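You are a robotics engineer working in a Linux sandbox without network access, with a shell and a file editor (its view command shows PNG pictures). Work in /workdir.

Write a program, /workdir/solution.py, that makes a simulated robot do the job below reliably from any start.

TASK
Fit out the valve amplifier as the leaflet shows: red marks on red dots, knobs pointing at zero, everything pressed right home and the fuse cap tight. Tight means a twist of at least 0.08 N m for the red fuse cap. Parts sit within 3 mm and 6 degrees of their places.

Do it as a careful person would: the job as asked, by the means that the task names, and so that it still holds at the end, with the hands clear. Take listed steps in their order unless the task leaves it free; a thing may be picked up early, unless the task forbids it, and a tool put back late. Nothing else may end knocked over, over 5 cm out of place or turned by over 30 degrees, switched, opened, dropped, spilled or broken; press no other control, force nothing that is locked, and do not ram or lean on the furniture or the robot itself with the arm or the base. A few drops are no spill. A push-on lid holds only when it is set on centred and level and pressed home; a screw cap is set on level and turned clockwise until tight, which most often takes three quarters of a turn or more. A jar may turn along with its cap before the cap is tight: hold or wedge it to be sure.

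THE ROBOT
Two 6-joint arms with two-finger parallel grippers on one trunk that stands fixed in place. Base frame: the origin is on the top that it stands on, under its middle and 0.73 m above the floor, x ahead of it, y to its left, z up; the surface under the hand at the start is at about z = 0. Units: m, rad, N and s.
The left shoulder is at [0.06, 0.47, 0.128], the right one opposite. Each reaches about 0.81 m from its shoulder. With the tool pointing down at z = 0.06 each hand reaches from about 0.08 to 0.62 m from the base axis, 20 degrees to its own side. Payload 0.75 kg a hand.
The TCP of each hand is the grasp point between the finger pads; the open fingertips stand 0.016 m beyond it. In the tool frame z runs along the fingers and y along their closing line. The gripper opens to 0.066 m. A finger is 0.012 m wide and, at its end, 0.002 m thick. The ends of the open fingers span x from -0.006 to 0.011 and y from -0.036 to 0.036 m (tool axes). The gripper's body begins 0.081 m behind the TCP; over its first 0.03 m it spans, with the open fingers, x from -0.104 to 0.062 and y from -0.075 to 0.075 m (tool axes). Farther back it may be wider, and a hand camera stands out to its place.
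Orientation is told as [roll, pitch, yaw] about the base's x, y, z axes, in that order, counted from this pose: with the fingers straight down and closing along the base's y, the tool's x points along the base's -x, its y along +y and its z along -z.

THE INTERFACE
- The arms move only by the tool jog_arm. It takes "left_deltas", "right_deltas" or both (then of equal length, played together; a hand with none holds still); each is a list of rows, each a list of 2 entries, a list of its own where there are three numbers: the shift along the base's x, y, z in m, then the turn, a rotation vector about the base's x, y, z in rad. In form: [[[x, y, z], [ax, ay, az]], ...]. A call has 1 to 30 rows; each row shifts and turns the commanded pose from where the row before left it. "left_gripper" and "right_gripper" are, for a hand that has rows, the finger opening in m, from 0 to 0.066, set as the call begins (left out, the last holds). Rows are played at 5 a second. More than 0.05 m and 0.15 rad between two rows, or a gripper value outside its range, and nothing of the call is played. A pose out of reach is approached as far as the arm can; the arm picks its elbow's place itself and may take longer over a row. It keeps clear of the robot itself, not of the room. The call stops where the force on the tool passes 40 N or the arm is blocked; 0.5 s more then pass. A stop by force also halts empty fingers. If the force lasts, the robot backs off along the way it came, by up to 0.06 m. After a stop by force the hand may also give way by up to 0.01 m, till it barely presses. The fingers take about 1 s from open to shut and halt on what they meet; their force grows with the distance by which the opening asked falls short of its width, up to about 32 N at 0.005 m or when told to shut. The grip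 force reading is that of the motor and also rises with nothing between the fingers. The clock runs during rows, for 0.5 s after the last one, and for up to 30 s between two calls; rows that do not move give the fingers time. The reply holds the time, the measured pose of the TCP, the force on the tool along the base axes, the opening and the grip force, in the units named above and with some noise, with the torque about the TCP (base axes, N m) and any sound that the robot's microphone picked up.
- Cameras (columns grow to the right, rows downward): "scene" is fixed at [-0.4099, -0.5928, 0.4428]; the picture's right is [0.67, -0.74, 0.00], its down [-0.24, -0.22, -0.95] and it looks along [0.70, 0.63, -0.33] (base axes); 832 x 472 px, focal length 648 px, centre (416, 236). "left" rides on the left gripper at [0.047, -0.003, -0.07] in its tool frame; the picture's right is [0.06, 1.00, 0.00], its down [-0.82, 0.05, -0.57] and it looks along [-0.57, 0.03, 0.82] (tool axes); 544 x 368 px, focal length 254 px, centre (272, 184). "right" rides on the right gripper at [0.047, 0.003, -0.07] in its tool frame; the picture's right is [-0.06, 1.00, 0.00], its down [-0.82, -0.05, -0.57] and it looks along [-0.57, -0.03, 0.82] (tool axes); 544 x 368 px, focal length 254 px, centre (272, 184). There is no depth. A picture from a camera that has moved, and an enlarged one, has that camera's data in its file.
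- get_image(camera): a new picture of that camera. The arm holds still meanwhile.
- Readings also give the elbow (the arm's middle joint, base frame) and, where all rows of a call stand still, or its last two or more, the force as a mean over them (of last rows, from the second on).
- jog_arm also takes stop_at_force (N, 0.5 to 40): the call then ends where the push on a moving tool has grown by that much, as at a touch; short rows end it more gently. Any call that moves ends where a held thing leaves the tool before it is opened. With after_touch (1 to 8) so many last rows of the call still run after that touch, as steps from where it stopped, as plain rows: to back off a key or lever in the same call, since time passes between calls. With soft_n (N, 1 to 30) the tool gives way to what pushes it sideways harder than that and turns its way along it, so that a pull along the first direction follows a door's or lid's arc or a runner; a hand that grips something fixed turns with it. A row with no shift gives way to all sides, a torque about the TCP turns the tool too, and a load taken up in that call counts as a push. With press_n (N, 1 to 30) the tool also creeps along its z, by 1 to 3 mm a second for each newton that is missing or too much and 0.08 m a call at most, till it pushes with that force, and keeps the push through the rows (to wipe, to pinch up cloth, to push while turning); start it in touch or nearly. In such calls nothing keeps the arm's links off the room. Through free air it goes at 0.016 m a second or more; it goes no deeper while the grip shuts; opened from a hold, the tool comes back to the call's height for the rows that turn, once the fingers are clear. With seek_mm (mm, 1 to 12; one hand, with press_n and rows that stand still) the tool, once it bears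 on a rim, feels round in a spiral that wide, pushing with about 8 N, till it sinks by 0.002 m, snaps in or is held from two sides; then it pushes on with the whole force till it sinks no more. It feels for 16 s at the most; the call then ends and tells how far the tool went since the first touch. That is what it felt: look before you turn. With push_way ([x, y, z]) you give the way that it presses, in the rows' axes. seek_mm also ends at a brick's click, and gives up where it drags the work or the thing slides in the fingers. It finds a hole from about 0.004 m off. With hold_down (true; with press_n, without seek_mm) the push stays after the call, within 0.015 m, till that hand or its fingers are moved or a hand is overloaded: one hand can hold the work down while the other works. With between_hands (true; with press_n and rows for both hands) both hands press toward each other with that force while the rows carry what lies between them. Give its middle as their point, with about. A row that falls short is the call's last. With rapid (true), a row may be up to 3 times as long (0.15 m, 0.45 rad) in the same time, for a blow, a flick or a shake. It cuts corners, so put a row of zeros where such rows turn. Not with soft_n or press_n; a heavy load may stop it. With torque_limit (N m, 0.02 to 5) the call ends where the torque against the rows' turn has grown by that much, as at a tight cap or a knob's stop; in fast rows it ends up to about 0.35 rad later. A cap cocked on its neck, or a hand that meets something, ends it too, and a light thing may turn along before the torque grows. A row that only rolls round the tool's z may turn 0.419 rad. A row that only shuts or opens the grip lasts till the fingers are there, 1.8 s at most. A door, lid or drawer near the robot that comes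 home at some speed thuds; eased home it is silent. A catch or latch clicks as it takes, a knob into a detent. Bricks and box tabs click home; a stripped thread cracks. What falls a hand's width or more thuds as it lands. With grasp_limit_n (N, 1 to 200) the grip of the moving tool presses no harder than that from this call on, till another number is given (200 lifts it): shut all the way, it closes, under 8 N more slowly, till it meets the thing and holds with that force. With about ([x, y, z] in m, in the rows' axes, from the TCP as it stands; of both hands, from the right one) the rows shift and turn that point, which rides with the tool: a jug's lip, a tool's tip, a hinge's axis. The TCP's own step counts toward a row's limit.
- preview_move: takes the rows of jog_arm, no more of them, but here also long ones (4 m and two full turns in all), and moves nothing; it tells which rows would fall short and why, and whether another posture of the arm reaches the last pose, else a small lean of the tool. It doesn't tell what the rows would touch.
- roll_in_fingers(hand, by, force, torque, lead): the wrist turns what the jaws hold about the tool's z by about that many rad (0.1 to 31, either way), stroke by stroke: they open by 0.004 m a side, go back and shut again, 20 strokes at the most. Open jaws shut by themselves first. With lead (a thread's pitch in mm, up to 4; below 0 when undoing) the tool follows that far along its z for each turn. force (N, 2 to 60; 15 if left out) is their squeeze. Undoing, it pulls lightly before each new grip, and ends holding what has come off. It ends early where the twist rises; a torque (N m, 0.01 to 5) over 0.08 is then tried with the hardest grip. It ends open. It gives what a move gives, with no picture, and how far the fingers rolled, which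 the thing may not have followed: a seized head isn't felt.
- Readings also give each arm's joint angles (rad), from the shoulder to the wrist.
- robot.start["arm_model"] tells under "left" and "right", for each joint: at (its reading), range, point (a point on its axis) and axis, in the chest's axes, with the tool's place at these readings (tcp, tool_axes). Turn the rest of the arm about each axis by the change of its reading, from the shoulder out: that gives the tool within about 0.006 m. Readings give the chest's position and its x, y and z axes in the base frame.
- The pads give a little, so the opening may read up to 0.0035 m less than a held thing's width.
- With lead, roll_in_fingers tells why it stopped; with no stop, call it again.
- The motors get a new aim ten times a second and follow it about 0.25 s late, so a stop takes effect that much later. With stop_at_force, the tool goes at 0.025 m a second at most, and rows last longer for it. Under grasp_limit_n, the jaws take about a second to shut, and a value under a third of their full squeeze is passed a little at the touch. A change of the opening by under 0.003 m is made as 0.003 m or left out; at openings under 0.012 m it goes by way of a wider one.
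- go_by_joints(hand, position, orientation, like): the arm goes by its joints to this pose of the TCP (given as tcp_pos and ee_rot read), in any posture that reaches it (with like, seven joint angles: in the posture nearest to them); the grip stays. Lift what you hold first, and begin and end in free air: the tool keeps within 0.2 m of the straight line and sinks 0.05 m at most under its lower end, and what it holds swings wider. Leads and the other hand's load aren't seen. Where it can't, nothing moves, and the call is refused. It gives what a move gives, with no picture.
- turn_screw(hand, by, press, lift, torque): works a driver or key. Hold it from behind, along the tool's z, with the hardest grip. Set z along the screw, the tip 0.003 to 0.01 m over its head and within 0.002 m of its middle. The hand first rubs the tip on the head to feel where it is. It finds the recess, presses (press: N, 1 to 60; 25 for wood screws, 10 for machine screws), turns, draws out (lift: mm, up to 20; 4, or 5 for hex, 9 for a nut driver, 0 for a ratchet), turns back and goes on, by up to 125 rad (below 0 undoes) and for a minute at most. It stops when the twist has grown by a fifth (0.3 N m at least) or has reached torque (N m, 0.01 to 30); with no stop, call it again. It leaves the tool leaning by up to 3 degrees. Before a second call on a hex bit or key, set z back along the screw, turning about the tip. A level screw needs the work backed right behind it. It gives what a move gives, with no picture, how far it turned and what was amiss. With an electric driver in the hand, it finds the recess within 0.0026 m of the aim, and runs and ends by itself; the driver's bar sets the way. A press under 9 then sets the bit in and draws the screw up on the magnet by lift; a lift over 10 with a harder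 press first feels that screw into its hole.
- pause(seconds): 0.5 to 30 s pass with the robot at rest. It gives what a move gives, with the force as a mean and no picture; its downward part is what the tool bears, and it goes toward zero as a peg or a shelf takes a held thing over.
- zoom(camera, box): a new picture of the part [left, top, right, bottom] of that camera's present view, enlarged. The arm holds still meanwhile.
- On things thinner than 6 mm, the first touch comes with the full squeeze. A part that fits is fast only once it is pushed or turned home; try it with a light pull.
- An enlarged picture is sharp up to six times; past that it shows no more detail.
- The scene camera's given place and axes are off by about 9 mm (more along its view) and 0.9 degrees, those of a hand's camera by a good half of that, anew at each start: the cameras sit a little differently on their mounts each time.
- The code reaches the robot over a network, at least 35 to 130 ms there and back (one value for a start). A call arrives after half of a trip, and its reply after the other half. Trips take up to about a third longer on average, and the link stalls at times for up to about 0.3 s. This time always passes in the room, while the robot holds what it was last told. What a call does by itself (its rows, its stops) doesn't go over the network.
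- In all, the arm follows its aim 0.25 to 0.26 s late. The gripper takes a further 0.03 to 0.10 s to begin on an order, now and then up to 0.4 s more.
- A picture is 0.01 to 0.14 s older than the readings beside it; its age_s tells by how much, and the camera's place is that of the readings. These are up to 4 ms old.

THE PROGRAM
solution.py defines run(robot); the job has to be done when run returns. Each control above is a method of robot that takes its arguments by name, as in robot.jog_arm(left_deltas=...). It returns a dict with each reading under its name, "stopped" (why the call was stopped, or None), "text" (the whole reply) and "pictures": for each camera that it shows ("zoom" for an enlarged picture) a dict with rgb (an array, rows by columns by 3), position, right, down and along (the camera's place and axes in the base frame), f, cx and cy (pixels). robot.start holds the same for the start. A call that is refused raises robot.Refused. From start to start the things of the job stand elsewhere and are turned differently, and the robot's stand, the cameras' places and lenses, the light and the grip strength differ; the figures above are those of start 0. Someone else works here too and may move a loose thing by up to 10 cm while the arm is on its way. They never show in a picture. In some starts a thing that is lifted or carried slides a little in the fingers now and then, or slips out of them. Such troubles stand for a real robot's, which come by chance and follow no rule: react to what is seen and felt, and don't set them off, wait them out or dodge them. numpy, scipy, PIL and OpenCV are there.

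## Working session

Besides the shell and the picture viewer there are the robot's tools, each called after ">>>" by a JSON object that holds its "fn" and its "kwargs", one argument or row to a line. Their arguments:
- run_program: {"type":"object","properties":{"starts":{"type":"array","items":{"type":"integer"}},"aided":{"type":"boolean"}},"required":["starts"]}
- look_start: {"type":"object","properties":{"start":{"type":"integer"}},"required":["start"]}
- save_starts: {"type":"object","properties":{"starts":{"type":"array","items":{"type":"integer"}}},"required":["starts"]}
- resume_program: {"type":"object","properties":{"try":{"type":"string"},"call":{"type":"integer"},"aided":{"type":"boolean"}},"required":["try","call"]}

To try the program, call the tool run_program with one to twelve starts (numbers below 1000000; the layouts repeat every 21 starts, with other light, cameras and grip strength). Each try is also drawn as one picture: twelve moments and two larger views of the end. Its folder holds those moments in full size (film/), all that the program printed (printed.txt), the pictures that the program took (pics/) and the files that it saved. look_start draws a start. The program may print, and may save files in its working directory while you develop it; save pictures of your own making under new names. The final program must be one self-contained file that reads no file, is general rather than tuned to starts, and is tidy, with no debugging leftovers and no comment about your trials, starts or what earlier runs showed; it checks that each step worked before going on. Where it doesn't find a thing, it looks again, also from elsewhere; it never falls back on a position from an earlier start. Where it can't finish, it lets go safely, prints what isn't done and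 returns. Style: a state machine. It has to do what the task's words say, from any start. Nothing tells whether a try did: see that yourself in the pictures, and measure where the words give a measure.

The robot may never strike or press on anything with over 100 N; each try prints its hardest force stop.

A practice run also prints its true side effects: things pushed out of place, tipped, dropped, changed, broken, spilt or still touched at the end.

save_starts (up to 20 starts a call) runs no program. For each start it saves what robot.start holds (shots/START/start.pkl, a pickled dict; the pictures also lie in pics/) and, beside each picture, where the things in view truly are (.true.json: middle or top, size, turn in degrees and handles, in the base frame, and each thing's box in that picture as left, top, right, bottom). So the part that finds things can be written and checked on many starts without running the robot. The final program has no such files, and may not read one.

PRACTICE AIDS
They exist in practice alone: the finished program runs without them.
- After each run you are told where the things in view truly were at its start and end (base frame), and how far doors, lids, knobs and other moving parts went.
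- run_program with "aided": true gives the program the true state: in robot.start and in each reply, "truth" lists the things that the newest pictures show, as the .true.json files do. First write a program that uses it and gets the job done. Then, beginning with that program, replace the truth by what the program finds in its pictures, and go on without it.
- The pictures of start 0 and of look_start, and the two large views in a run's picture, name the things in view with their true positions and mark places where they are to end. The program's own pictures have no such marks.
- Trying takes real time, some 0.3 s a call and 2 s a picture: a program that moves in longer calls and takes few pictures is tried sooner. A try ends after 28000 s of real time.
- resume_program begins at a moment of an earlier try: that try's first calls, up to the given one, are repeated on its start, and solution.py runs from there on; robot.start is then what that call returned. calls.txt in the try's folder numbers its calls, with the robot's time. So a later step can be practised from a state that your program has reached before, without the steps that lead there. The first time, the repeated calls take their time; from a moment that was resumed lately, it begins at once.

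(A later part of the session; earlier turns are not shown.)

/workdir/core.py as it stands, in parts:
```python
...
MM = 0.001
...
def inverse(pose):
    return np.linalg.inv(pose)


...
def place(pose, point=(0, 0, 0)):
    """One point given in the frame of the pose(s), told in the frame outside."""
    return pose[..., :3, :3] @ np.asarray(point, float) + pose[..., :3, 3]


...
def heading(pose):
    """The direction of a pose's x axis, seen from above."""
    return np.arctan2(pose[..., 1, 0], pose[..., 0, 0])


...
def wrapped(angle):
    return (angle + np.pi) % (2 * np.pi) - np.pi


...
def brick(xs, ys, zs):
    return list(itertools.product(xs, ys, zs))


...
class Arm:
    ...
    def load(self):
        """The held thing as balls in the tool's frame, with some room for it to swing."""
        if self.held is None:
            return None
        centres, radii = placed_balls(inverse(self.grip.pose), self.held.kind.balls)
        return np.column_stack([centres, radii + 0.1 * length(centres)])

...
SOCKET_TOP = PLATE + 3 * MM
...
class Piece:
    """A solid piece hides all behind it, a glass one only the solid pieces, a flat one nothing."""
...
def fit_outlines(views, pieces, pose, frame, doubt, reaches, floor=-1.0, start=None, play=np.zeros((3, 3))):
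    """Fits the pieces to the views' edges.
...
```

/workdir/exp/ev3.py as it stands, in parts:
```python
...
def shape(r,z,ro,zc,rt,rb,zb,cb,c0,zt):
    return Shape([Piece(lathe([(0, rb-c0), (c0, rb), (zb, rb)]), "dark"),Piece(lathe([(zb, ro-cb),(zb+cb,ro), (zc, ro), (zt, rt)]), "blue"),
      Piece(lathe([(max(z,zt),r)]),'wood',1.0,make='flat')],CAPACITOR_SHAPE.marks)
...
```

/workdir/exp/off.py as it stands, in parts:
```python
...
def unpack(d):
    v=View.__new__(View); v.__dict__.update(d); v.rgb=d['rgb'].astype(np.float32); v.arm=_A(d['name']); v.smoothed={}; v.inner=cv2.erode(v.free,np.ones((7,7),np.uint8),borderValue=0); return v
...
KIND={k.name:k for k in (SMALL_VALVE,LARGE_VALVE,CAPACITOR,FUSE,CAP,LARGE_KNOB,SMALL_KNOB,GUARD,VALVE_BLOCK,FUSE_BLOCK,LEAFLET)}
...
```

View /workdir/v/a.png

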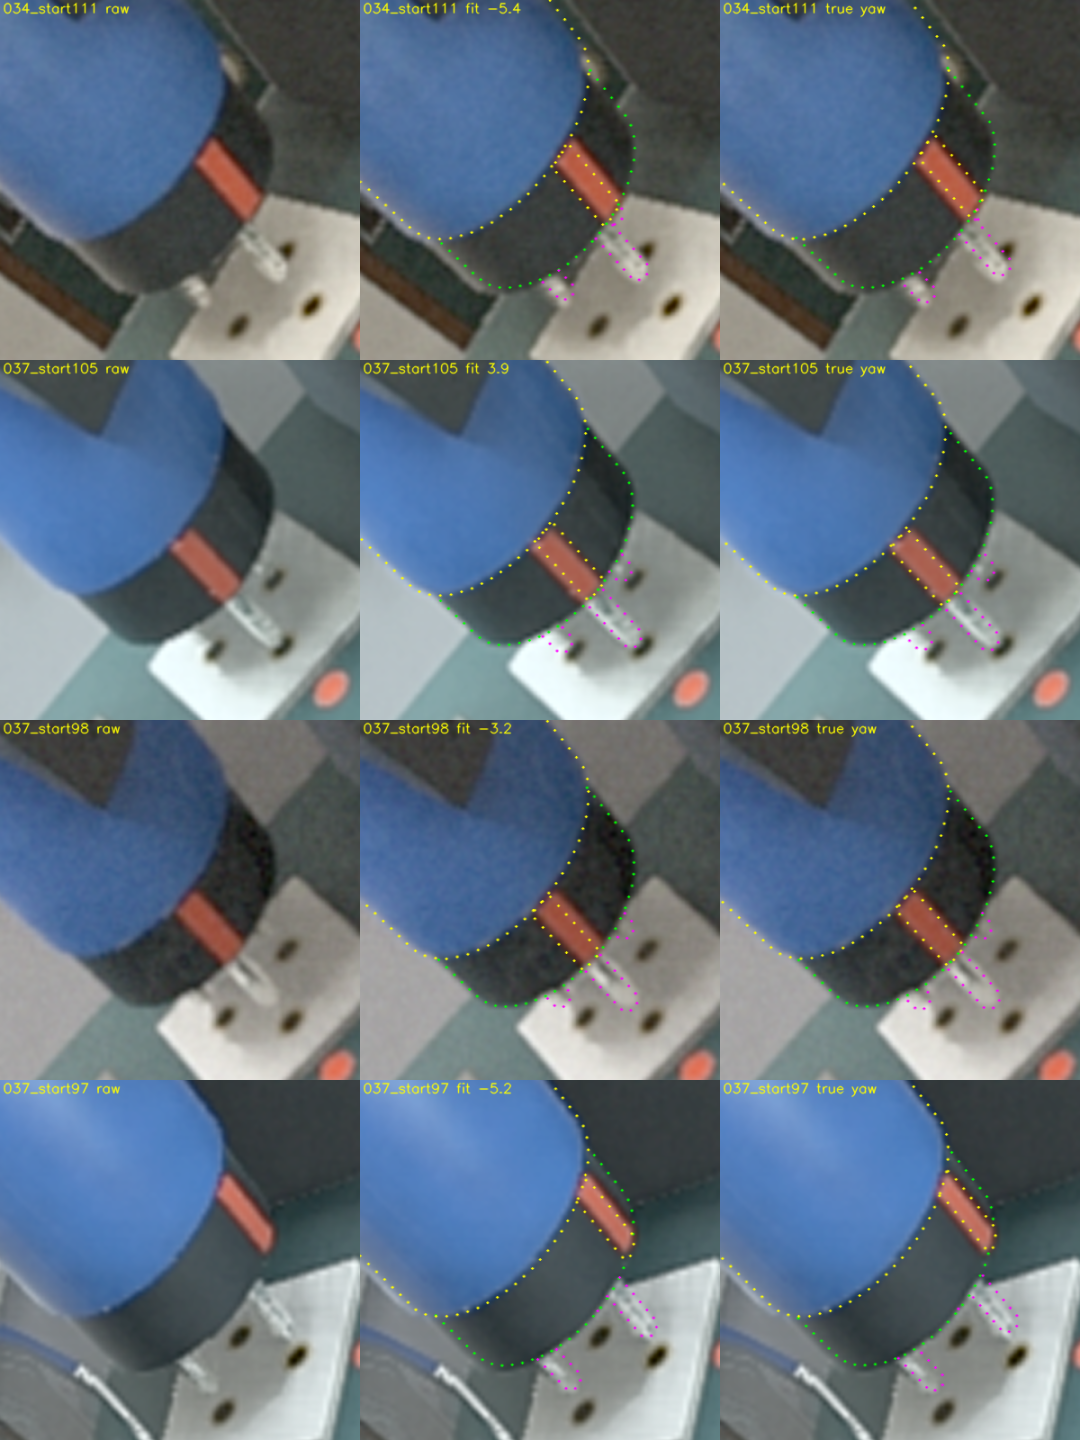

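```bash
cd /workdir/exp; cat > cy4.py <<'E'
from off import *
import core,os; core.trace=lambda *a,**k:None
recs=pickle.load(open('cy.pkl','rb'))
for d in recs: d['vs']=[unpack(v) for v in d['views']]
def test(names,hw,r,z0,z1):
    E=[];S=[]
    for d in recs:
        if d['kind'] not in names: continue
        k=KIND[d['kind']]; P=d['pose']; floor=place(d['chassis'])[2]+SOCKET_TOP-MM; i=len(k.shape.body)
        pcs=k.shape.body+[Piece(brick((-hw,hw),(-r,-r+0.8),(z0,z1)),'red',3.0)]+k.shape.marks[1:]
        f=fit_outlines(d['vs'],pcs,P,P,[1.5*MM,1.5*MM,1.5*MM,0.01,0.01,0.15],(3*MM,1.5*MM,MM),floor)
        E.append(np.degrees(wrapped(heading(inverse(d['chassis'])@f.pose)-d['tyaw']))); S.append(f.support[i])
    print(names[0],hw,r,z0,z1,'mean %.2f std %.2f max %.1f support %.2f'%(np.mean(E),np.std(E),np.abs(E).max(),np.mean(S)),flush=True)
for hw in (1.7,2.2,2.5,2.8):
    for r in (15.7,16.1,16.5): test(['capacitor'],hw,r,1,13)
for hw in (1.7,2.0,2.3):
    for r in (15.5,15.9,16.3): test(['small valve','large valve'],hw,r,1.7,13.3)
E
python3 cy4.py
```

```text
capacitor 1.7 15.7 1 13 mean 0.64 std 3.72 max 6.4 support 0.65
capacitor 1.7 16.1 1 13 mean -1.24 std 3.02 max 6.0 support 0.52
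capacitor 1.7 16.5 1 13 mean -1.35 std 3.48 max 7.2 support 0.48
capacitor 2.2 15.7 1 13 mean 0.20 std 2.20 max 4.6 support 0.65
capacitor 2.2 16.1 1 13 mean -0.85 std 1.40 max 3.7 support 0.63
capacitor 2.2 16.5 1 13 mean -0.84 std 1.79 max 5.5 support 0.57
capacitor 2.5 15.7 1 13 mean 0.24 std 1.35 max 3.5 support 0.64
capacitor 2.5 16.1 1 13 mean -0.97 std 1.29 max 3.9 support 0.63
capacitor 2.5 16.5 1 13 mean -0.97 std 1.57 max 5.3 support 0.57
capacitor 2.8 15.7 1 13 mean -0.12 std 1.96 max 8.2 support 0.61
capacitor 2.8 16.1 1 13 mean -1.53 std 1.82 max 7.7 support 0.57
capacitor 2.8 16.5 1 13 mean -1.38 std 1.42 max 4.9 support 0.50
small valve 1.7 15.5 1.7 13.3 mean -1.54 std 2.55 max 8.4 support 0.45
small valve 1.7 15.9 1.7 13.3 mean 0.80 std 1.23 max 3.1 support 0.50
small valve 1.7 16.3 1.7 13.3 mean 1.28 std 1.40 max 4.8 support 0.49
small valve 2.0 15.5 1.7 13.3 mean -1.13 std 1.58 max 5.7 support 0.46
small valve 2.0 15.9 1.7 13.3 mean 0.11 std 0.82 max 3.5 support 0.58
small valve 2.0 16.3 1.7 13.3 mean 0.79 std 1.24 max 7.1 support 0.56
small valve 2.3 15.5 1.7 13.3 mean -0.57 std 0.97 max 3.8 support 0.48
small valve 2.3 15.9 1.7 13.3 mean -0.22 std 0.78 max 2.5 support 0.60
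small valve 2.3 16.3 1.7 13.3 mean 0.44 std 1.09 max 4.7 support 0.57
```

```bash
cd /workdir && ls && wc -l src/*.py
```

```text
__pycache__
bak
build.py
core.py
dev_full.py
exp
lg.py
mont.py
pic.py
pics
runs
sh.sh
shots
solution.py
src
st.py
start0
v
    40 src/00_head.py
     2 src/01_trace.py
   122 src/10_geometry.py
    59 src/20_kinematics.py
   310 src/30_arm.py
   171 src/40_space.py
    98 src/50_view.py
   170 src/52_chassis.py
   106 src/54_shapes.py
   150 src/56_fitting.py
   228 src/58_things.py
    60 src/60_looking.py
   104 src/62_examining.py
   145 src/64_finding.py
   199 src/70_cell.py
   215 src/74_planning.py
   259 src/80_handling.py
   256 src/84_inserting.py
    99 src/86_screwing.py
   276 src/90_job.py
  3069 total
```

```bash
cd /workdir && cat src/80_handling.py
```

```text
# ------------------------------------------------------------------------------------------------
# Looking closely, taking and setting down
# ------------------------------------------------------------------------------------------------

def close_look(arm, thing, margin):
    """A picture enlarged round a thing."""
    return arm.look(moved(thing.pose, thing.kind.balls[:, :3]), margin)


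def go_and_look(cell, thing, tilts, liking=None):
    """Looks at a thing from close by, with the nearer camera if it can; liking rates the directions to look from."""
    distance = max(0.2, 2.0 * length(np.ptp(thing.kind.shape.corners, axis=0)))
    points = moved(thing.pose, thing.kind.balls[:, :3])
    points = points[points[:, 2] > floor_under(thing)][::max(1, len(points) // 12)]
    nearer = cell.nearest(thing.middle)
    for arm, shares in ((nearer, (1, 1.3)), (nearer, (0.7, 1.7)), (cell.other(nearer), (0.7, 1, 1.3, 1.7))):
        joints, far, tilt, azimuth = vantages(arm, thing.middle, distance * np.array(shares), DEG * np.array(tilts))
        if len(joints):
            costs = 0.12 * travel(arm.joints, joints) + far - 2 * cell.sees(arm, joints, points, thing).mean(1)
            costs += tilt if liking is None else -liking(-pointing(azimuth, tilt, 0)[:, :3, 2])
            cell.park(cell.other(arm))
            with suppress(NoWay):
                cell.go_to_best(arm, joints, costs)
                return close_look(arm, thing, 0.03)
    raise Setback(f"no camera can get at the {thing.kind.name}")


def fit_nearby(view, kind, thing):
    """The fit of that kind of thing about where the given one is thought to be."""
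    radius = min(0.012 + thing.kind.size / 6, 0.028)
    if thing.perched:
        return best_fit([fit_resting([view], Thing(kind, thing.pose), (8 * MM, *WIDE_REACHES[:3])),
                         find_near([view], kind, thing.middle, radius, kind.stances + kind.perches)])
    if kind is not FUSE:
        return find_near([view], kind, thing.middle, radius)
    return fit_in_block(view, thing) if floor_under(thing) > 0 else find_near([view], FUSE, thing.middle, radius, FUSE.stances[1:])


def locate(cell, thing):
    """Finds the thing's pose from close by, and tells it from its look-alike; returns the view.

    A thing that turns out to be some way off is looked at anew, since part of it may have been out of the picture.
    """
    tilts = (5, 20, 35, 50) if floor_under(thing) < 0 else (25, 35) if thing.kind is FUSE else (45, 55)
    view, aim = go_and_look(cell, thing, tilts), thing
    for looks_left in (2, 1, 0):
        fit = fit_nearby(view, thing.kind, aim)
        found = Thing(thing.kind, fit.pose)
        if not looks_left or fit.score < FAINT_FIT or length(found.middle - aim.middle) < 0.012:
            break
        view, aim = close_look(view.arm, found, 0.035), found
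    for other in cell.loose(LOOK_ALIKES.get(thing.kind))[:1]:
        rival = fit_nearby(view, other.kind, aim)
        trace("rival", score=rival.score)
        if rival.score > max(fit.score + 0.03, GOOD_FIT):
            thing.kind, other.kind, fit = other.kind, thing.kind, rival
    trace("locate", view=view, thing=thing, fit=fit)
    if fit.score < GOOD_FIT:
        raise cell.refute(thing)
    change = inverse(thing.pose) @ fit.pose
    thing.turn_known &= bool(length(place(change, thing.kind.shape.middle) - thing.kind.shape.middle) < 7 * MM and lean(change) < 0.15)
    thing.pose = fit.pose @ turn("z", -heading(change) * (thing.turn_known and bool(thing.kind.shape.marks)))
    return view


def search_near(cell, kind, point, radius=0.09):
    """Looks for a part round the point, however it may have come to rest there; returns it, or None."""
    arm, steps = cell.nearest(point), np.linspace(-radius, radius, 5)
    area = plane(point[0] + steps, point[1] + steps, 0.03).reshape(-1, 3)
    joints, _, tilt, _ = vantages(arm, area.mean(0), [0.28, 0.34], DEG * np.array([5, 18, 30]))
    cell.park(cell.other(arm))
    costs = 0.1 * travel(arm.joints, joints) + 2 * tilt - 4 * in_sight(arm, joints, area).mean(1)
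    cell.go_to_best(arm, joints, costs, [cylinder(2 * radius, 0, 0.165, *point[:2])])
    view = arm.look(area, kind.size / 3).without([body for thing in cell.things if thing.kind.holds for body in thing.bodies])
    stances = [rest for rest in kind.stances + kind.perches if rest.floor < 0]
    found = Thing(kind, find_near([view], kind, point, radius, stances, 1.5 * MM + kind.size / 40).pose)
    fit = rescored([view], kind, fit_resting([view], found, WIDE_REACHES[1:]))
    trace("search", view=view, thing=found, fit=replace(fit, support=np.zeros(len(kind.shape.body))))
    return Thing(kind, fit.pose) if fit.score > FAIR_FIT else None


def find_mark(cell, thing, view):
    """Finds how a part is turned about its axis, from as many sides as it takes.

    If the mark does not show, it is taken to be on the side that was seen least, unless the part
    lies just as it was laid down, with the mark out of sight.
    """
    shape, turns = thing.kind.shape, circle(36)
    facing = place(thing.pose @ turn("z", turns), [0, -1, 0]) - place(thing.pose)
    unseen = np.ones(len(facing))
    for attempt in range(4):
        if attempt:
            view = go_and_look(cell, thing, (20, 35, 50, 60),
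                               lambda ways: 4 * (ways @ facing.T > 0.45) @ unseen / unseen.sum())
        body = fit_resting([view], thing, WIDE_REACHES[:3], 4 * MM)
        turned = Thing(thing.kind, best_turn([view], shape, body.pose, floor_under(thing)))
        fit = fit_resting([view], turned, (2 * MM, 1.2 * MM), marks=True)
        trace("mark", view=view, thing=thing, fit=fit)
        if mark_shown(view, fit, shape):
            thing.pose, thing.turn_known = fit.pose, True
            return
        unseen *= 1 - 0.9 * np.clip(2 * facing @ unit(place(view.pose) - thing.middle), 0, 1)
        if thing.turn_known and facing[0, 2] < -0.5:
            return
    thing.turn_known &= bool(unseen[0] > 0.3 and not upright(thing.pose))
    if not thing.turn_known:
        thing.pose = thing.pose @ turn("z", turns[unseen.argmax()])


def way_in(tool):
    """Tool poses on the way from the stand-off to the given one."""
    return tool @ shift(-UP * np.linspace(STAND_OFF, 0, 5)[:, None])


def last_look(arm, thing):
    """The pose of a thing as the hand that is about to take it sees it."""
    view = close_look(arm, thing, 0.012)
    in_fuse_block = thing.kind is FUSE and floor_under(thing) > 0
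    fit = fit_in_block(view, thing) if in_fuse_block else fit_resting([view], thing, WIDE_REACHES[:3], 4 * MM)
    trace("last look", view=view, thing=thing, fit=fit)
    if fit.score < GOOD_FIT:
        raise Setback(f"the {thing.kind.name} does not show before the fingers")
    return fit.pose


def close_on(arm, thing, grip, gap):
    """Comes in from the stand-off with the fingers that far open, and shuts them on the thing."""
    target = thing.pose @ grip.pose
    onward = target[:3, 2]
    arm.set_gap(gap)
    arm.line(shift(-onward * 0.03) @ target)
    arm.settle(shift(-onward * 0.03) @ target, onward, tolerance=(gap - grip.width) / 6, tries=2)
    arm.line(target, 0.15)
    arm.settle(target, onward, tolerance=1.2 * MM, tries=2)
    arm.set_gap(0.0)
    trace("closed", arm=arm, thing=thing, grip=grip, target=target, gap=gap)
    if not grip.width - 6 * MM < arm.opening < grip.width + 3 * MM:
        arm.set_gap(gap)
        raise Setback(f"the fingers did not close on the {thing.kind.name}")
    arm.held, arm.grip = thing, replace(grip, pose=inverse(thing.pose) @ arm.tool)


def take(cell, arm, thing, grip):
    """Takes hold of a thing at rest, after a last look from just before it, and lifts it."""
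    cell.park(cell.other(arm))
    for _ in range(3):
        stand_off = way_in(thing.pose @ grip.pose)[:1]
        cell.go(arm, arm.reach(stand_off)[0], cell.free_gap(arm, thing, stand_off, grip.gap, WIDE_OPEN))
        expected, thing.pose = thing.pose, last_look(arm, thing)
        if length(place(thing.pose) - place(expected)) < 6 * MM:
            break
    close_on(arm, thing, grip, cell.free_gap(arm, thing, way_in(thing.pose @ grip.pose), grip.gap, grip.width + 0.024))
    arm.back_off(UP)
    update_hold(arm)


def hand_over(cell, giver, grip):
    """Gives the held part to the other hand, which takes it with that grip."""
    taker, thing = cell.other(giver), giver.held
    pose = meeting_place(cell, giver, grip)
    cell.park(taker)
    cell.go(giver, giver.reach(pose @ giver.grip.pose))
    check_hold(giver)
    cell.go(taker, taker.reach(way_in(giver.carried().pose @ grip.pose)[0]), WIDE_OPEN)
    view = close_look(taker, giver.carried(), 0.012).without(finger_corners(giver.tool, giver.opening))
    fit = fit_outlines([view], thing.kind.shape.body, thing.pose, thing.pose @ shift(thing.kind.shape.middle),
                       [3 * MM, 3 * MM, 2 * MM, 0.02, 0.02, 1e-4], WIDE_REACHES[:3])
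    trace("offered", view=view, thing=thing, fit=fit)
    if fit.score > FAIR_FIT:
        thing.pose = fit.pose
    close_on(taker, thing, grip, grip.width + HAND_OVER_PLAY)
    giver.held = None
    giver.set_gap(giver.grip.width + HAND_OVER_PLAY)
    giver.back_off(-giver.tool[:3, 2], 0.09)
    update_hold(taker)


def update_hold(arm):
    """Finds with the hand's own camera how the part sits in the fingers; returns whether it has stayed."""
    thing = arm.carried()
    if arm.has_lost_hold():
        raise Setback(f"the {thing.kind.name} slipped out of the fingers")
    view = close_look(arm, thing, 0.01)
    fit = fit_held([view], thing, arm.grip, (2.5 * MM, 1.5 * MM, MM), slack=0.1)
    slid = fit_held([view], thing, arm.grip, WIDE_REACHES)
    trace("slid", score=slid.score, kept=fit.score)
    if slid.score > fit.score + 0.08:
        fit = slid
    if fit.score < PLAIN_FIT:
        wide = arm.look()
        swung = search_held(wide, thing, arm.grip)
        stayed = fit_held([wide], Thing(thing.kind, fit.pose), arm.grip, (1.5 * MM, MM), slack=0.1)
        trace("swung", view=wide, thing=thing, fit=swung, stayed=stayed.score)
        if swung.score > stayed.score + 0.12:
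            fit = swung
    trace("held", view=view, thing=thing, fit=fit, arm=arm)
    if fit.score < GOOD_FIT:
        return True
    arm.grip.pose = inverse(fit.pose) @ arm.tool
    corners = thing.kind.shape.corners
    return length(moved(fit.pose, corners) - moved(thing.pose, corners)).max() < 8 * MM


def check_hold(arm):
    if not update_hold(arm):
        raise Slid(f"the {arm.held.kind.name} has slid in the fingers")


def let_go(cell, arm):
    """Opens the fingers and draws them back."""
    thing, arm.held = arm.carried(), None
    arm.set_gap(cell.free_gap(arm, thing, arm.tool[None], arm.grip.gap, arm.grip.width + 0.02))
    arm.back_off(-arm.tool[:3, 2])


def correct_for_block(cell, arm, rest):
    """The rest in the valve block as the hand that holds a part over it sees it."""
    block, = cell.loose(VALVE_BLOCK)
    view = close_look(arm, block, 0.01).without([body for thing in cell.things if thing.kind in PLUG_INS for body in thing.bodies])
    fit = fit_resting([view], block, WIDE_REACHES[:3], 4 * MM)
    trace("block", view=view, thing=block, fit=fit)
    if fit.amount.sum() < 0.12:
        return rest
    if fit.score < GOOD_FIT:
        raise Missing(VALVE_BLOCK)
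    change, block.pose = flattened(fit.pose) @ inverse(flattened(block.pose)), fit.pose
    return change @ rest


def set_down(cell, arm, rest):
    """Sets the held part down in a resting pose; one that stops on the rim of a block's hole feels for it."""
    thing = arm.held
    in_block = thing.kind in PLUG_INS and upright(rest) and np.isclose(rest[2, 3], BLOCK_TOP)
    spare = 5 * MM if in_block else 9 * MM
    rest = rest @ shift(-PINS_MIDDLE * in_block)
    cell.park(cell.other(arm))
    cell.go(arm, arm.reach(shift(UP * STAND_OFF) @ rest @ arm.grip.pose))
    check_hold(arm)
    if in_block:
        rest = correct_for_block(cell, arm, rest)
    feet = moved(inverse(arm.grip.pose), thing.kind.tips if upright(rest) else [thing.kind.shape.middle])
    above = shift(UP * (in_block * thing.kind.depth + spare)) @ rest @ arm.grip.pose
    arm.line(above, 0.15)
    arm.settle(above, -UP, feet)
    trace("above rest", arm=arm, thing=thing, rest=rest)

    def lower():
        distance = arm.carried().pose[2, 3] - rest[2, 3] + spare
        return arm.push(-UP, distance, feet.mean(0), lambda _: 4.0) - spare

    height = lower()
    if in_block and height > spare:
        arm.seek(-UP, 5)
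        height = lower() if update_hold(arm) else np.inf
    if height > spare or in_block and height < 0.7 * MM - spare:
        arm.back_off(UP)
        raise Missing(VALVE_BLOCK) if in_block else Setback(f"the {thing.kind.name} met something on its way down")
    let_go(cell, arm)
    thing.pose = shift(np.append(place(thing.pose)[:2] - place(rest)[:2], 0)) @ rest
```

```bash
cd /workdir && cat src/74_planning.py
```

```text
# ------------------------------------------------------------------------------------------------
# Planning a part's way home. Where no one grip suits both ends, the part goes from hand to hand,
# or it is set down on the way and taken again, by either hand: upright if that will do (a valve in
# the block, anything else on the table), or else lying in the open.
# ------------------------------------------------------------------------------------------------

LEG_COST, HAND_OVER_COST, LAST_RESORT = 1.5, 2.6, 30.0
# The costs that are good enough without any rest on the way, and with upright rests alone.
GOOD_ENOUGH = 2.5, 8.5
# How much wider than a part the fingers open when it goes from hand to hand.
HAND_OVER_PLAY = 0.016


def tool_costs(cell, arm, thing, tools, gap, rise):
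    """How awkward the tool poses are, infinite where they can't be had.

    The hand has to be able to come and go along its fingers, and to lift the thing by the rise.
    """
    costs = np.full(len(tools), np.inf)
    joints = arm.solve(np.array([tools, shift(UP * rise) @ tools, tools @ shift(-UP * STAND_OFF)]), 0.015)
    fine = np.flatnonzero(np.ptp(joints, axis=0).max(-1) < 0.9)
    for some in np.array_split(fine, len(fine) // 300 + 1):
        room = arm_clearance(arm, joints[:, some], cell.furniture(thing), gap).min(0)
        over_table = arm_clearance(arm, joints[0, some], [TABLE], gap)
        leeway = arm.leeway(joints[:, some]).min(0)
        awkward = sum(weight * np.maximum(1 - spare / enough, 0) ** power for spare, enough, weight, power in
                      ((leeway, 0.25, 0.8, 2), (leeway, 0.1, 3, 2), (room, 12 * MM, 1.5, 1), (room, 3.5 * MM, 3, 1)))
        costs[some] = np.where((room > 0) & (over_table > 0.5 * MM), awkward, np.inf)
    return costs


def hold_costs(cell, arm, thing, places, grips, rise=STAND_OFF, most_slant=10 * DEG):
    """How ill each grip suits the thing at each place: places by grips. The fingers should close level."""
    poses, gaps = np.array([grip.pose for grip in grips]), np.array([grip.gap for grip in grips])
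    slants = np.arcsin(np.abs(places[:, 2, :3] @ poses[:, :3, 1].T).clip(max=1))
    from_above = places[:, 2, :3] @ poses[:, :3, 2].T < 0.05
    costs = np.full(slants.shape, np.inf)
    for gap in np.unique(gaps):
        rows, columns = np.nonzero((slants < most_slant) & from_above & (gaps == gap))
        costs[rows, columns] = tool_costs(cell, arm, thing, places[rows] @ poses[columns], gap, rise)
    return costs + slants / (15 * DEG) + [grip.cost for grip in grips]


def fitting_costs(cell, arm, thing, step, grips):
    """As hold_costs, at the step's homes. It helps if the hand's own camera sees the red mark."""
    poses = np.array([grip.pose for grip in grips])
    costs = 0.5 * np.array([grip.cost for grip in grips])
    if thing.kind in PLUG_INS:
        costs += 0.25 * (1 + unit(place(poses, CAMERA_ON_TOOL)[:, :2])[:, 1])
    rise = thing.kind.depth + thing.kind.headroom
    return costs + hold_costs(cell, arm, thing, cell.chassis @ step.homes, grips, rise)


def open_places(cell, thing, pose, yaws, count):
    """The pose, taken to some of the places on the table that are well clear of all else."""
    poses = on_table(*grid(np.arange(0.11, 0.52, 0.03), np.arange(-0.33, 0.34, 0.03), yaws)) @ pose
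    free = clearance(*placed_balls(poses, thing.kind.balls), cell.furniture(thing)) > 0.022
    return poses[cell.random.permutation(np.flatnonzero(free))[:count]]


def standing_places(cell, thing):
    """Poses in which the thing can be stood upright, but for its turn."""
    if thing.kind in PLUG_INS:
        others = [other.middle for other in cell.things if other is not thing and other.kind in PLUG_INS]
        return shift(np.reshape([hole for hole in holes_for(thing.kind, cell.things)
                                 if all(length((hole - middle)[:2]) > 0.03 for middle in others)], (-1, 3)))
    yaws, count = (circle(12)[:6], 400) if thing.kind is GUARD else ([0.0], 40 * (thing.kind is not FUSE))
    return open_places(cell, thing, thing.kind.stances[0].pose, yaws, count)


def lying_places(cell, thing):
    """Poses in which the thing can be laid down, but for its turn."""
    can_lie = thing.kind in (*PLUG_INS, GUARD)
    return open_places(cell, thing, thing.kind.stances[can_lie].pose, circle(12), 300 * can_lie)


def hands_apart(grips, other):
    """How far a hand with each of the grips stays from the other hand with its grip."""
    balls = gripper_balls(other.width + HAND_OVER_PLAY)
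    centres, radii = placed_balls(np.array([grip.pose for grip in grips]), balls)
    distances = (cdist(centres.reshape(-1, 3), moved(other.pose, balls[:, :3])) - radii).min(1)
    return (distances.reshape(len(grips), -1) - radii).min(1)


def meeting_place(cell, giver, taking):
    """A pose in the air for the held part at which both hands are at ease, each on its own side."""
    x, y, z, azimuth, tilt, roll = grid([0.22, 0.32], [-0.08, 0, 0.08], [0.24], circle(12), DEG * np.arange(10, 91, 20), circle(12))
    poses = shift(np.column_stack([x, y, z])) @ pointing(azimuth, tilt, roll) @ inverse(giver.grip.pose)
    costs = np.zeros(len(poses))
    for arm, grip in ((giver, giver.grip), (cell.other(giver), taking)):
        tools = poses @ grip.pose
        costs += tool_costs(cell, arm, giver.held, tools, WIDE_OPEN, 0.0) + tools[:, :3, 2] @ [0, 2 * arm.side, 1]
    if not np.isfinite(costs).any():
        raise Setback(f"the hands cannot meet at the {giver.held.kind.name}")
    return poses[cell.varied(costs).argmin()]


class Plan:
    """What it costs to get a part home with each grip, and from each rest.

    places: where it could be set down; a rest is such a place and a turn about the part's own axis
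    tables: hold_costs at the places; arms by places by sides by grips from one side
    direct, endings: the costs of getting home at once, and in the best way; arms by sides by grips
    remaining: the costs from the rests on; places by turns
    """

    def __init__(self, cell, thing, step):
        self.cell, self.thing, self.step = cell, thing, step
        self.grips, self.sides = grips_for(thing.kind), thing.kind.sides
        self.places, self.remaining = np.empty((0, 4, 4)), np.empty((0, self.sides))
        self.finders = [standing_places, lying_places]
        direct = self.by_sides(lambda arm: fitting_costs(cell, arm, thing, replace(step, turns=np.zeros(1)), self.grips))
        self.direct = np.min([np.roll(direct[:, 0], side, 1)
                              for side in range(0, self.sides, self.sides // len(step.turns))], 0)
        self.tables = direct[:, :0]
        self.endings = self.direct + (0 if thing.turn_known else np.inf)

    def by_sides(self, costs_for):
        costs = np.array([costs_for(arm) for arm in self.cell.arms], np.float32)
        return costs.reshape(*costs.shape[:2], self.sides, len(self.grips) // self.sides)

    def hand_over_costs(self, arm, grips):
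        """The other hand's best grips, and what it costs to get home by each of them from each of the arm's grips."""
        costs = self.direct[self.cell.arms.index(self.cell.other(arm))].ravel()
        best = np.argsort(costs)[:20 * (self.thing.kind in PLUG_INS)]
        table = [np.where(hands_apart(grips, self.grips[index]) > 5 * MM, costs[index], np.inf) for index in best]
        return [self.grips[index] for index in best], HAND_OVER_COST + np.reshape(table, (-1, len(grips)))

    @cached_property
    def without_rests(self):
        handed = self.by_sides(lambda arm: self.hand_over_costs(arm, self.grips)[1].min(0, initial=np.inf)[None])
        return np.minimum(self.direct, handed[:, 0])

    def spread(self, endings, remaining):
        """Lowers the endings and the remaining costs by what each makes of the other."""
        endings, remaining = endings.copy(), remaining.copy()
        for _ in range(3):
            for side in range(self.sides):
                onward = (self.tables + np.roll(endings, side, 1)[:, None]).min((0, 2, 3))
                remaining[:, side] = np.minimum(remaining[:, side], LEG_COST + onward)
            for side in range(self.sides):
                onward = (self.tables + remaining[:, side, None, None]).min(1, initial=np.inf)
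                endings = np.minimum(endings, np.roll(onward, -side, 1))
        return endings, remaining

    def widen(self):
        """Takes the next kind of rests into the plan. The mark of a part is sure to show only when it stands."""
        places = self.finders.pop(0)(self.cell, self.thing)
        table = self.by_sides(lambda arm: hold_costs(self.cell, arm, self.thing, places, self.grips))
        self.places, self.tables = np.vstack([self.places, places]), np.hstack([self.tables, table])
        unknown = np.full((len(self.places), self.sides), LAST_RESORT, np.float32)
        self.endings, self.remaining = self.spread(self.without_rests, unknown)
        if not self.thing.turn_known:
            standing = np.where(upright(self.places)[:, None], self.remaining, unknown)
            self.endings, self.remaining = self.spread(self.direct + np.inf, standing)

    def choose_grip(self):
        """The arm and the grip with which to take the part from where it rests."""
        cell, thing = self.cell, self.thing
        first = cell.varied(self.by_sides(
            lambda arm: hold_costs(cell, arm, thing, thing.pose[None], self.grips, most_slant=35 * DEG))[:, 0])
        for enough in GOOD_ENOUGH:
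            if np.isfinite(first).any() and (first + self.endings).min() > enough:
                self.widen()
        costs = (first + self.endings).reshape(len(cell.arms), -1)
        if not np.isfinite(costs).any():
            raise Setback(f"no hand can take the {thing.kind.name} from where it is")
        which, index = np.unravel_index(costs.argmin(), costs.shape)
        trace("grip", cost=costs.min(), arm=cell.arms[which], grip=self.grips[index])
        return cell.arms[which], self.grips[index]

    def rest_costs(self, arm):
        """All rests, and what it costs to get the held part home by way of each."""
        rests = (self.places[:, None] @ turn("z", circle(self.sides))).reshape(-1, 4, 4)
        return rests, hold_costs(self.cell, arm, self.thing, rests, [arm.grip])[:, 0] + self.remaining.ravel()

    def costs_ahead(self, arm):
        """What it costs to get the held part home: by way of a rest, at once, and by way of the other hand."""
        if not self.thing.turn_known:
            return np.array([0, np.inf, np.inf])
        at_once = fitting_costs(self.cell, arm, self.thing, self.step, [arm.grip]).min() - 1.0
        if at_once > GOOD_ENOUGH[1] and standing_places in self.finders:
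            self.widen()
        costs = self.rest_costs(arm)[1], at_once, self.hand_over_costs(arm, [arm.grip])[1]
        trace("place", costs=np.round([np.min(cost, initial=np.inf) for cost in costs], 1))
        return np.array([np.min(cost, initial=np.inf) for cost in costs])

    def choose_home(self, arm):
        """The held part's home in the chassis frame."""
        costs = fitting_costs(self.cell, arm, self.thing, self.step, [arm.grip])[:, 0]
        return self.step.homes[self.cell.varied(costs).argmin()]

    def choose_taking(self, arm):
        """The other hand's grip on the held part."""
        grips, costs = self.hand_over_costs(arm, [arm.grip])
        return grips[self.cell.varied(costs[:, 0]).argmin()]

    def choose_rest(self, arm, in_the_open):
        """Where to set the held part down; as it hangs now if it has no better rest."""
        while True:
            rests, costs = self.rest_costs(arm)
            costs[upright(rests) & (in_the_open and self.thing.kind in PLUG_INS)] = np.inf
            costs += 2 * length(place(rests) - place(arm.carried().pose))
            if costs.min(initial=np.inf) < LAST_RESORT or not self.finders:
                return rests[self.cell.varied(costs).argmin()] if np.isfinite(costs).any() else self.last_rest(arm)
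            self.widen()

    def last_rest(self, arm):
        pose = shift(-arm.carried().middle) @ arm.held.pose
        pose[2, 3] -= moved(pose, self.thing.kind.shape.corners)[:, 2].min()
        places = open_places(self.cell, self.thing, pose, circle(12), 300)
        costs = tool_costs(self.cell, arm, self.thing, places @ arm.grip.pose, arm.grip.gap, STAND_OFF)
        if not np.isfinite(costs).any():
            raise Setback(f"there is no place for the {self.thing.kind.name} as it is held")
        return places[self.cell.varied(costs + length(place(places)[:, :2] - [0.3, 0])).argmin()]
```

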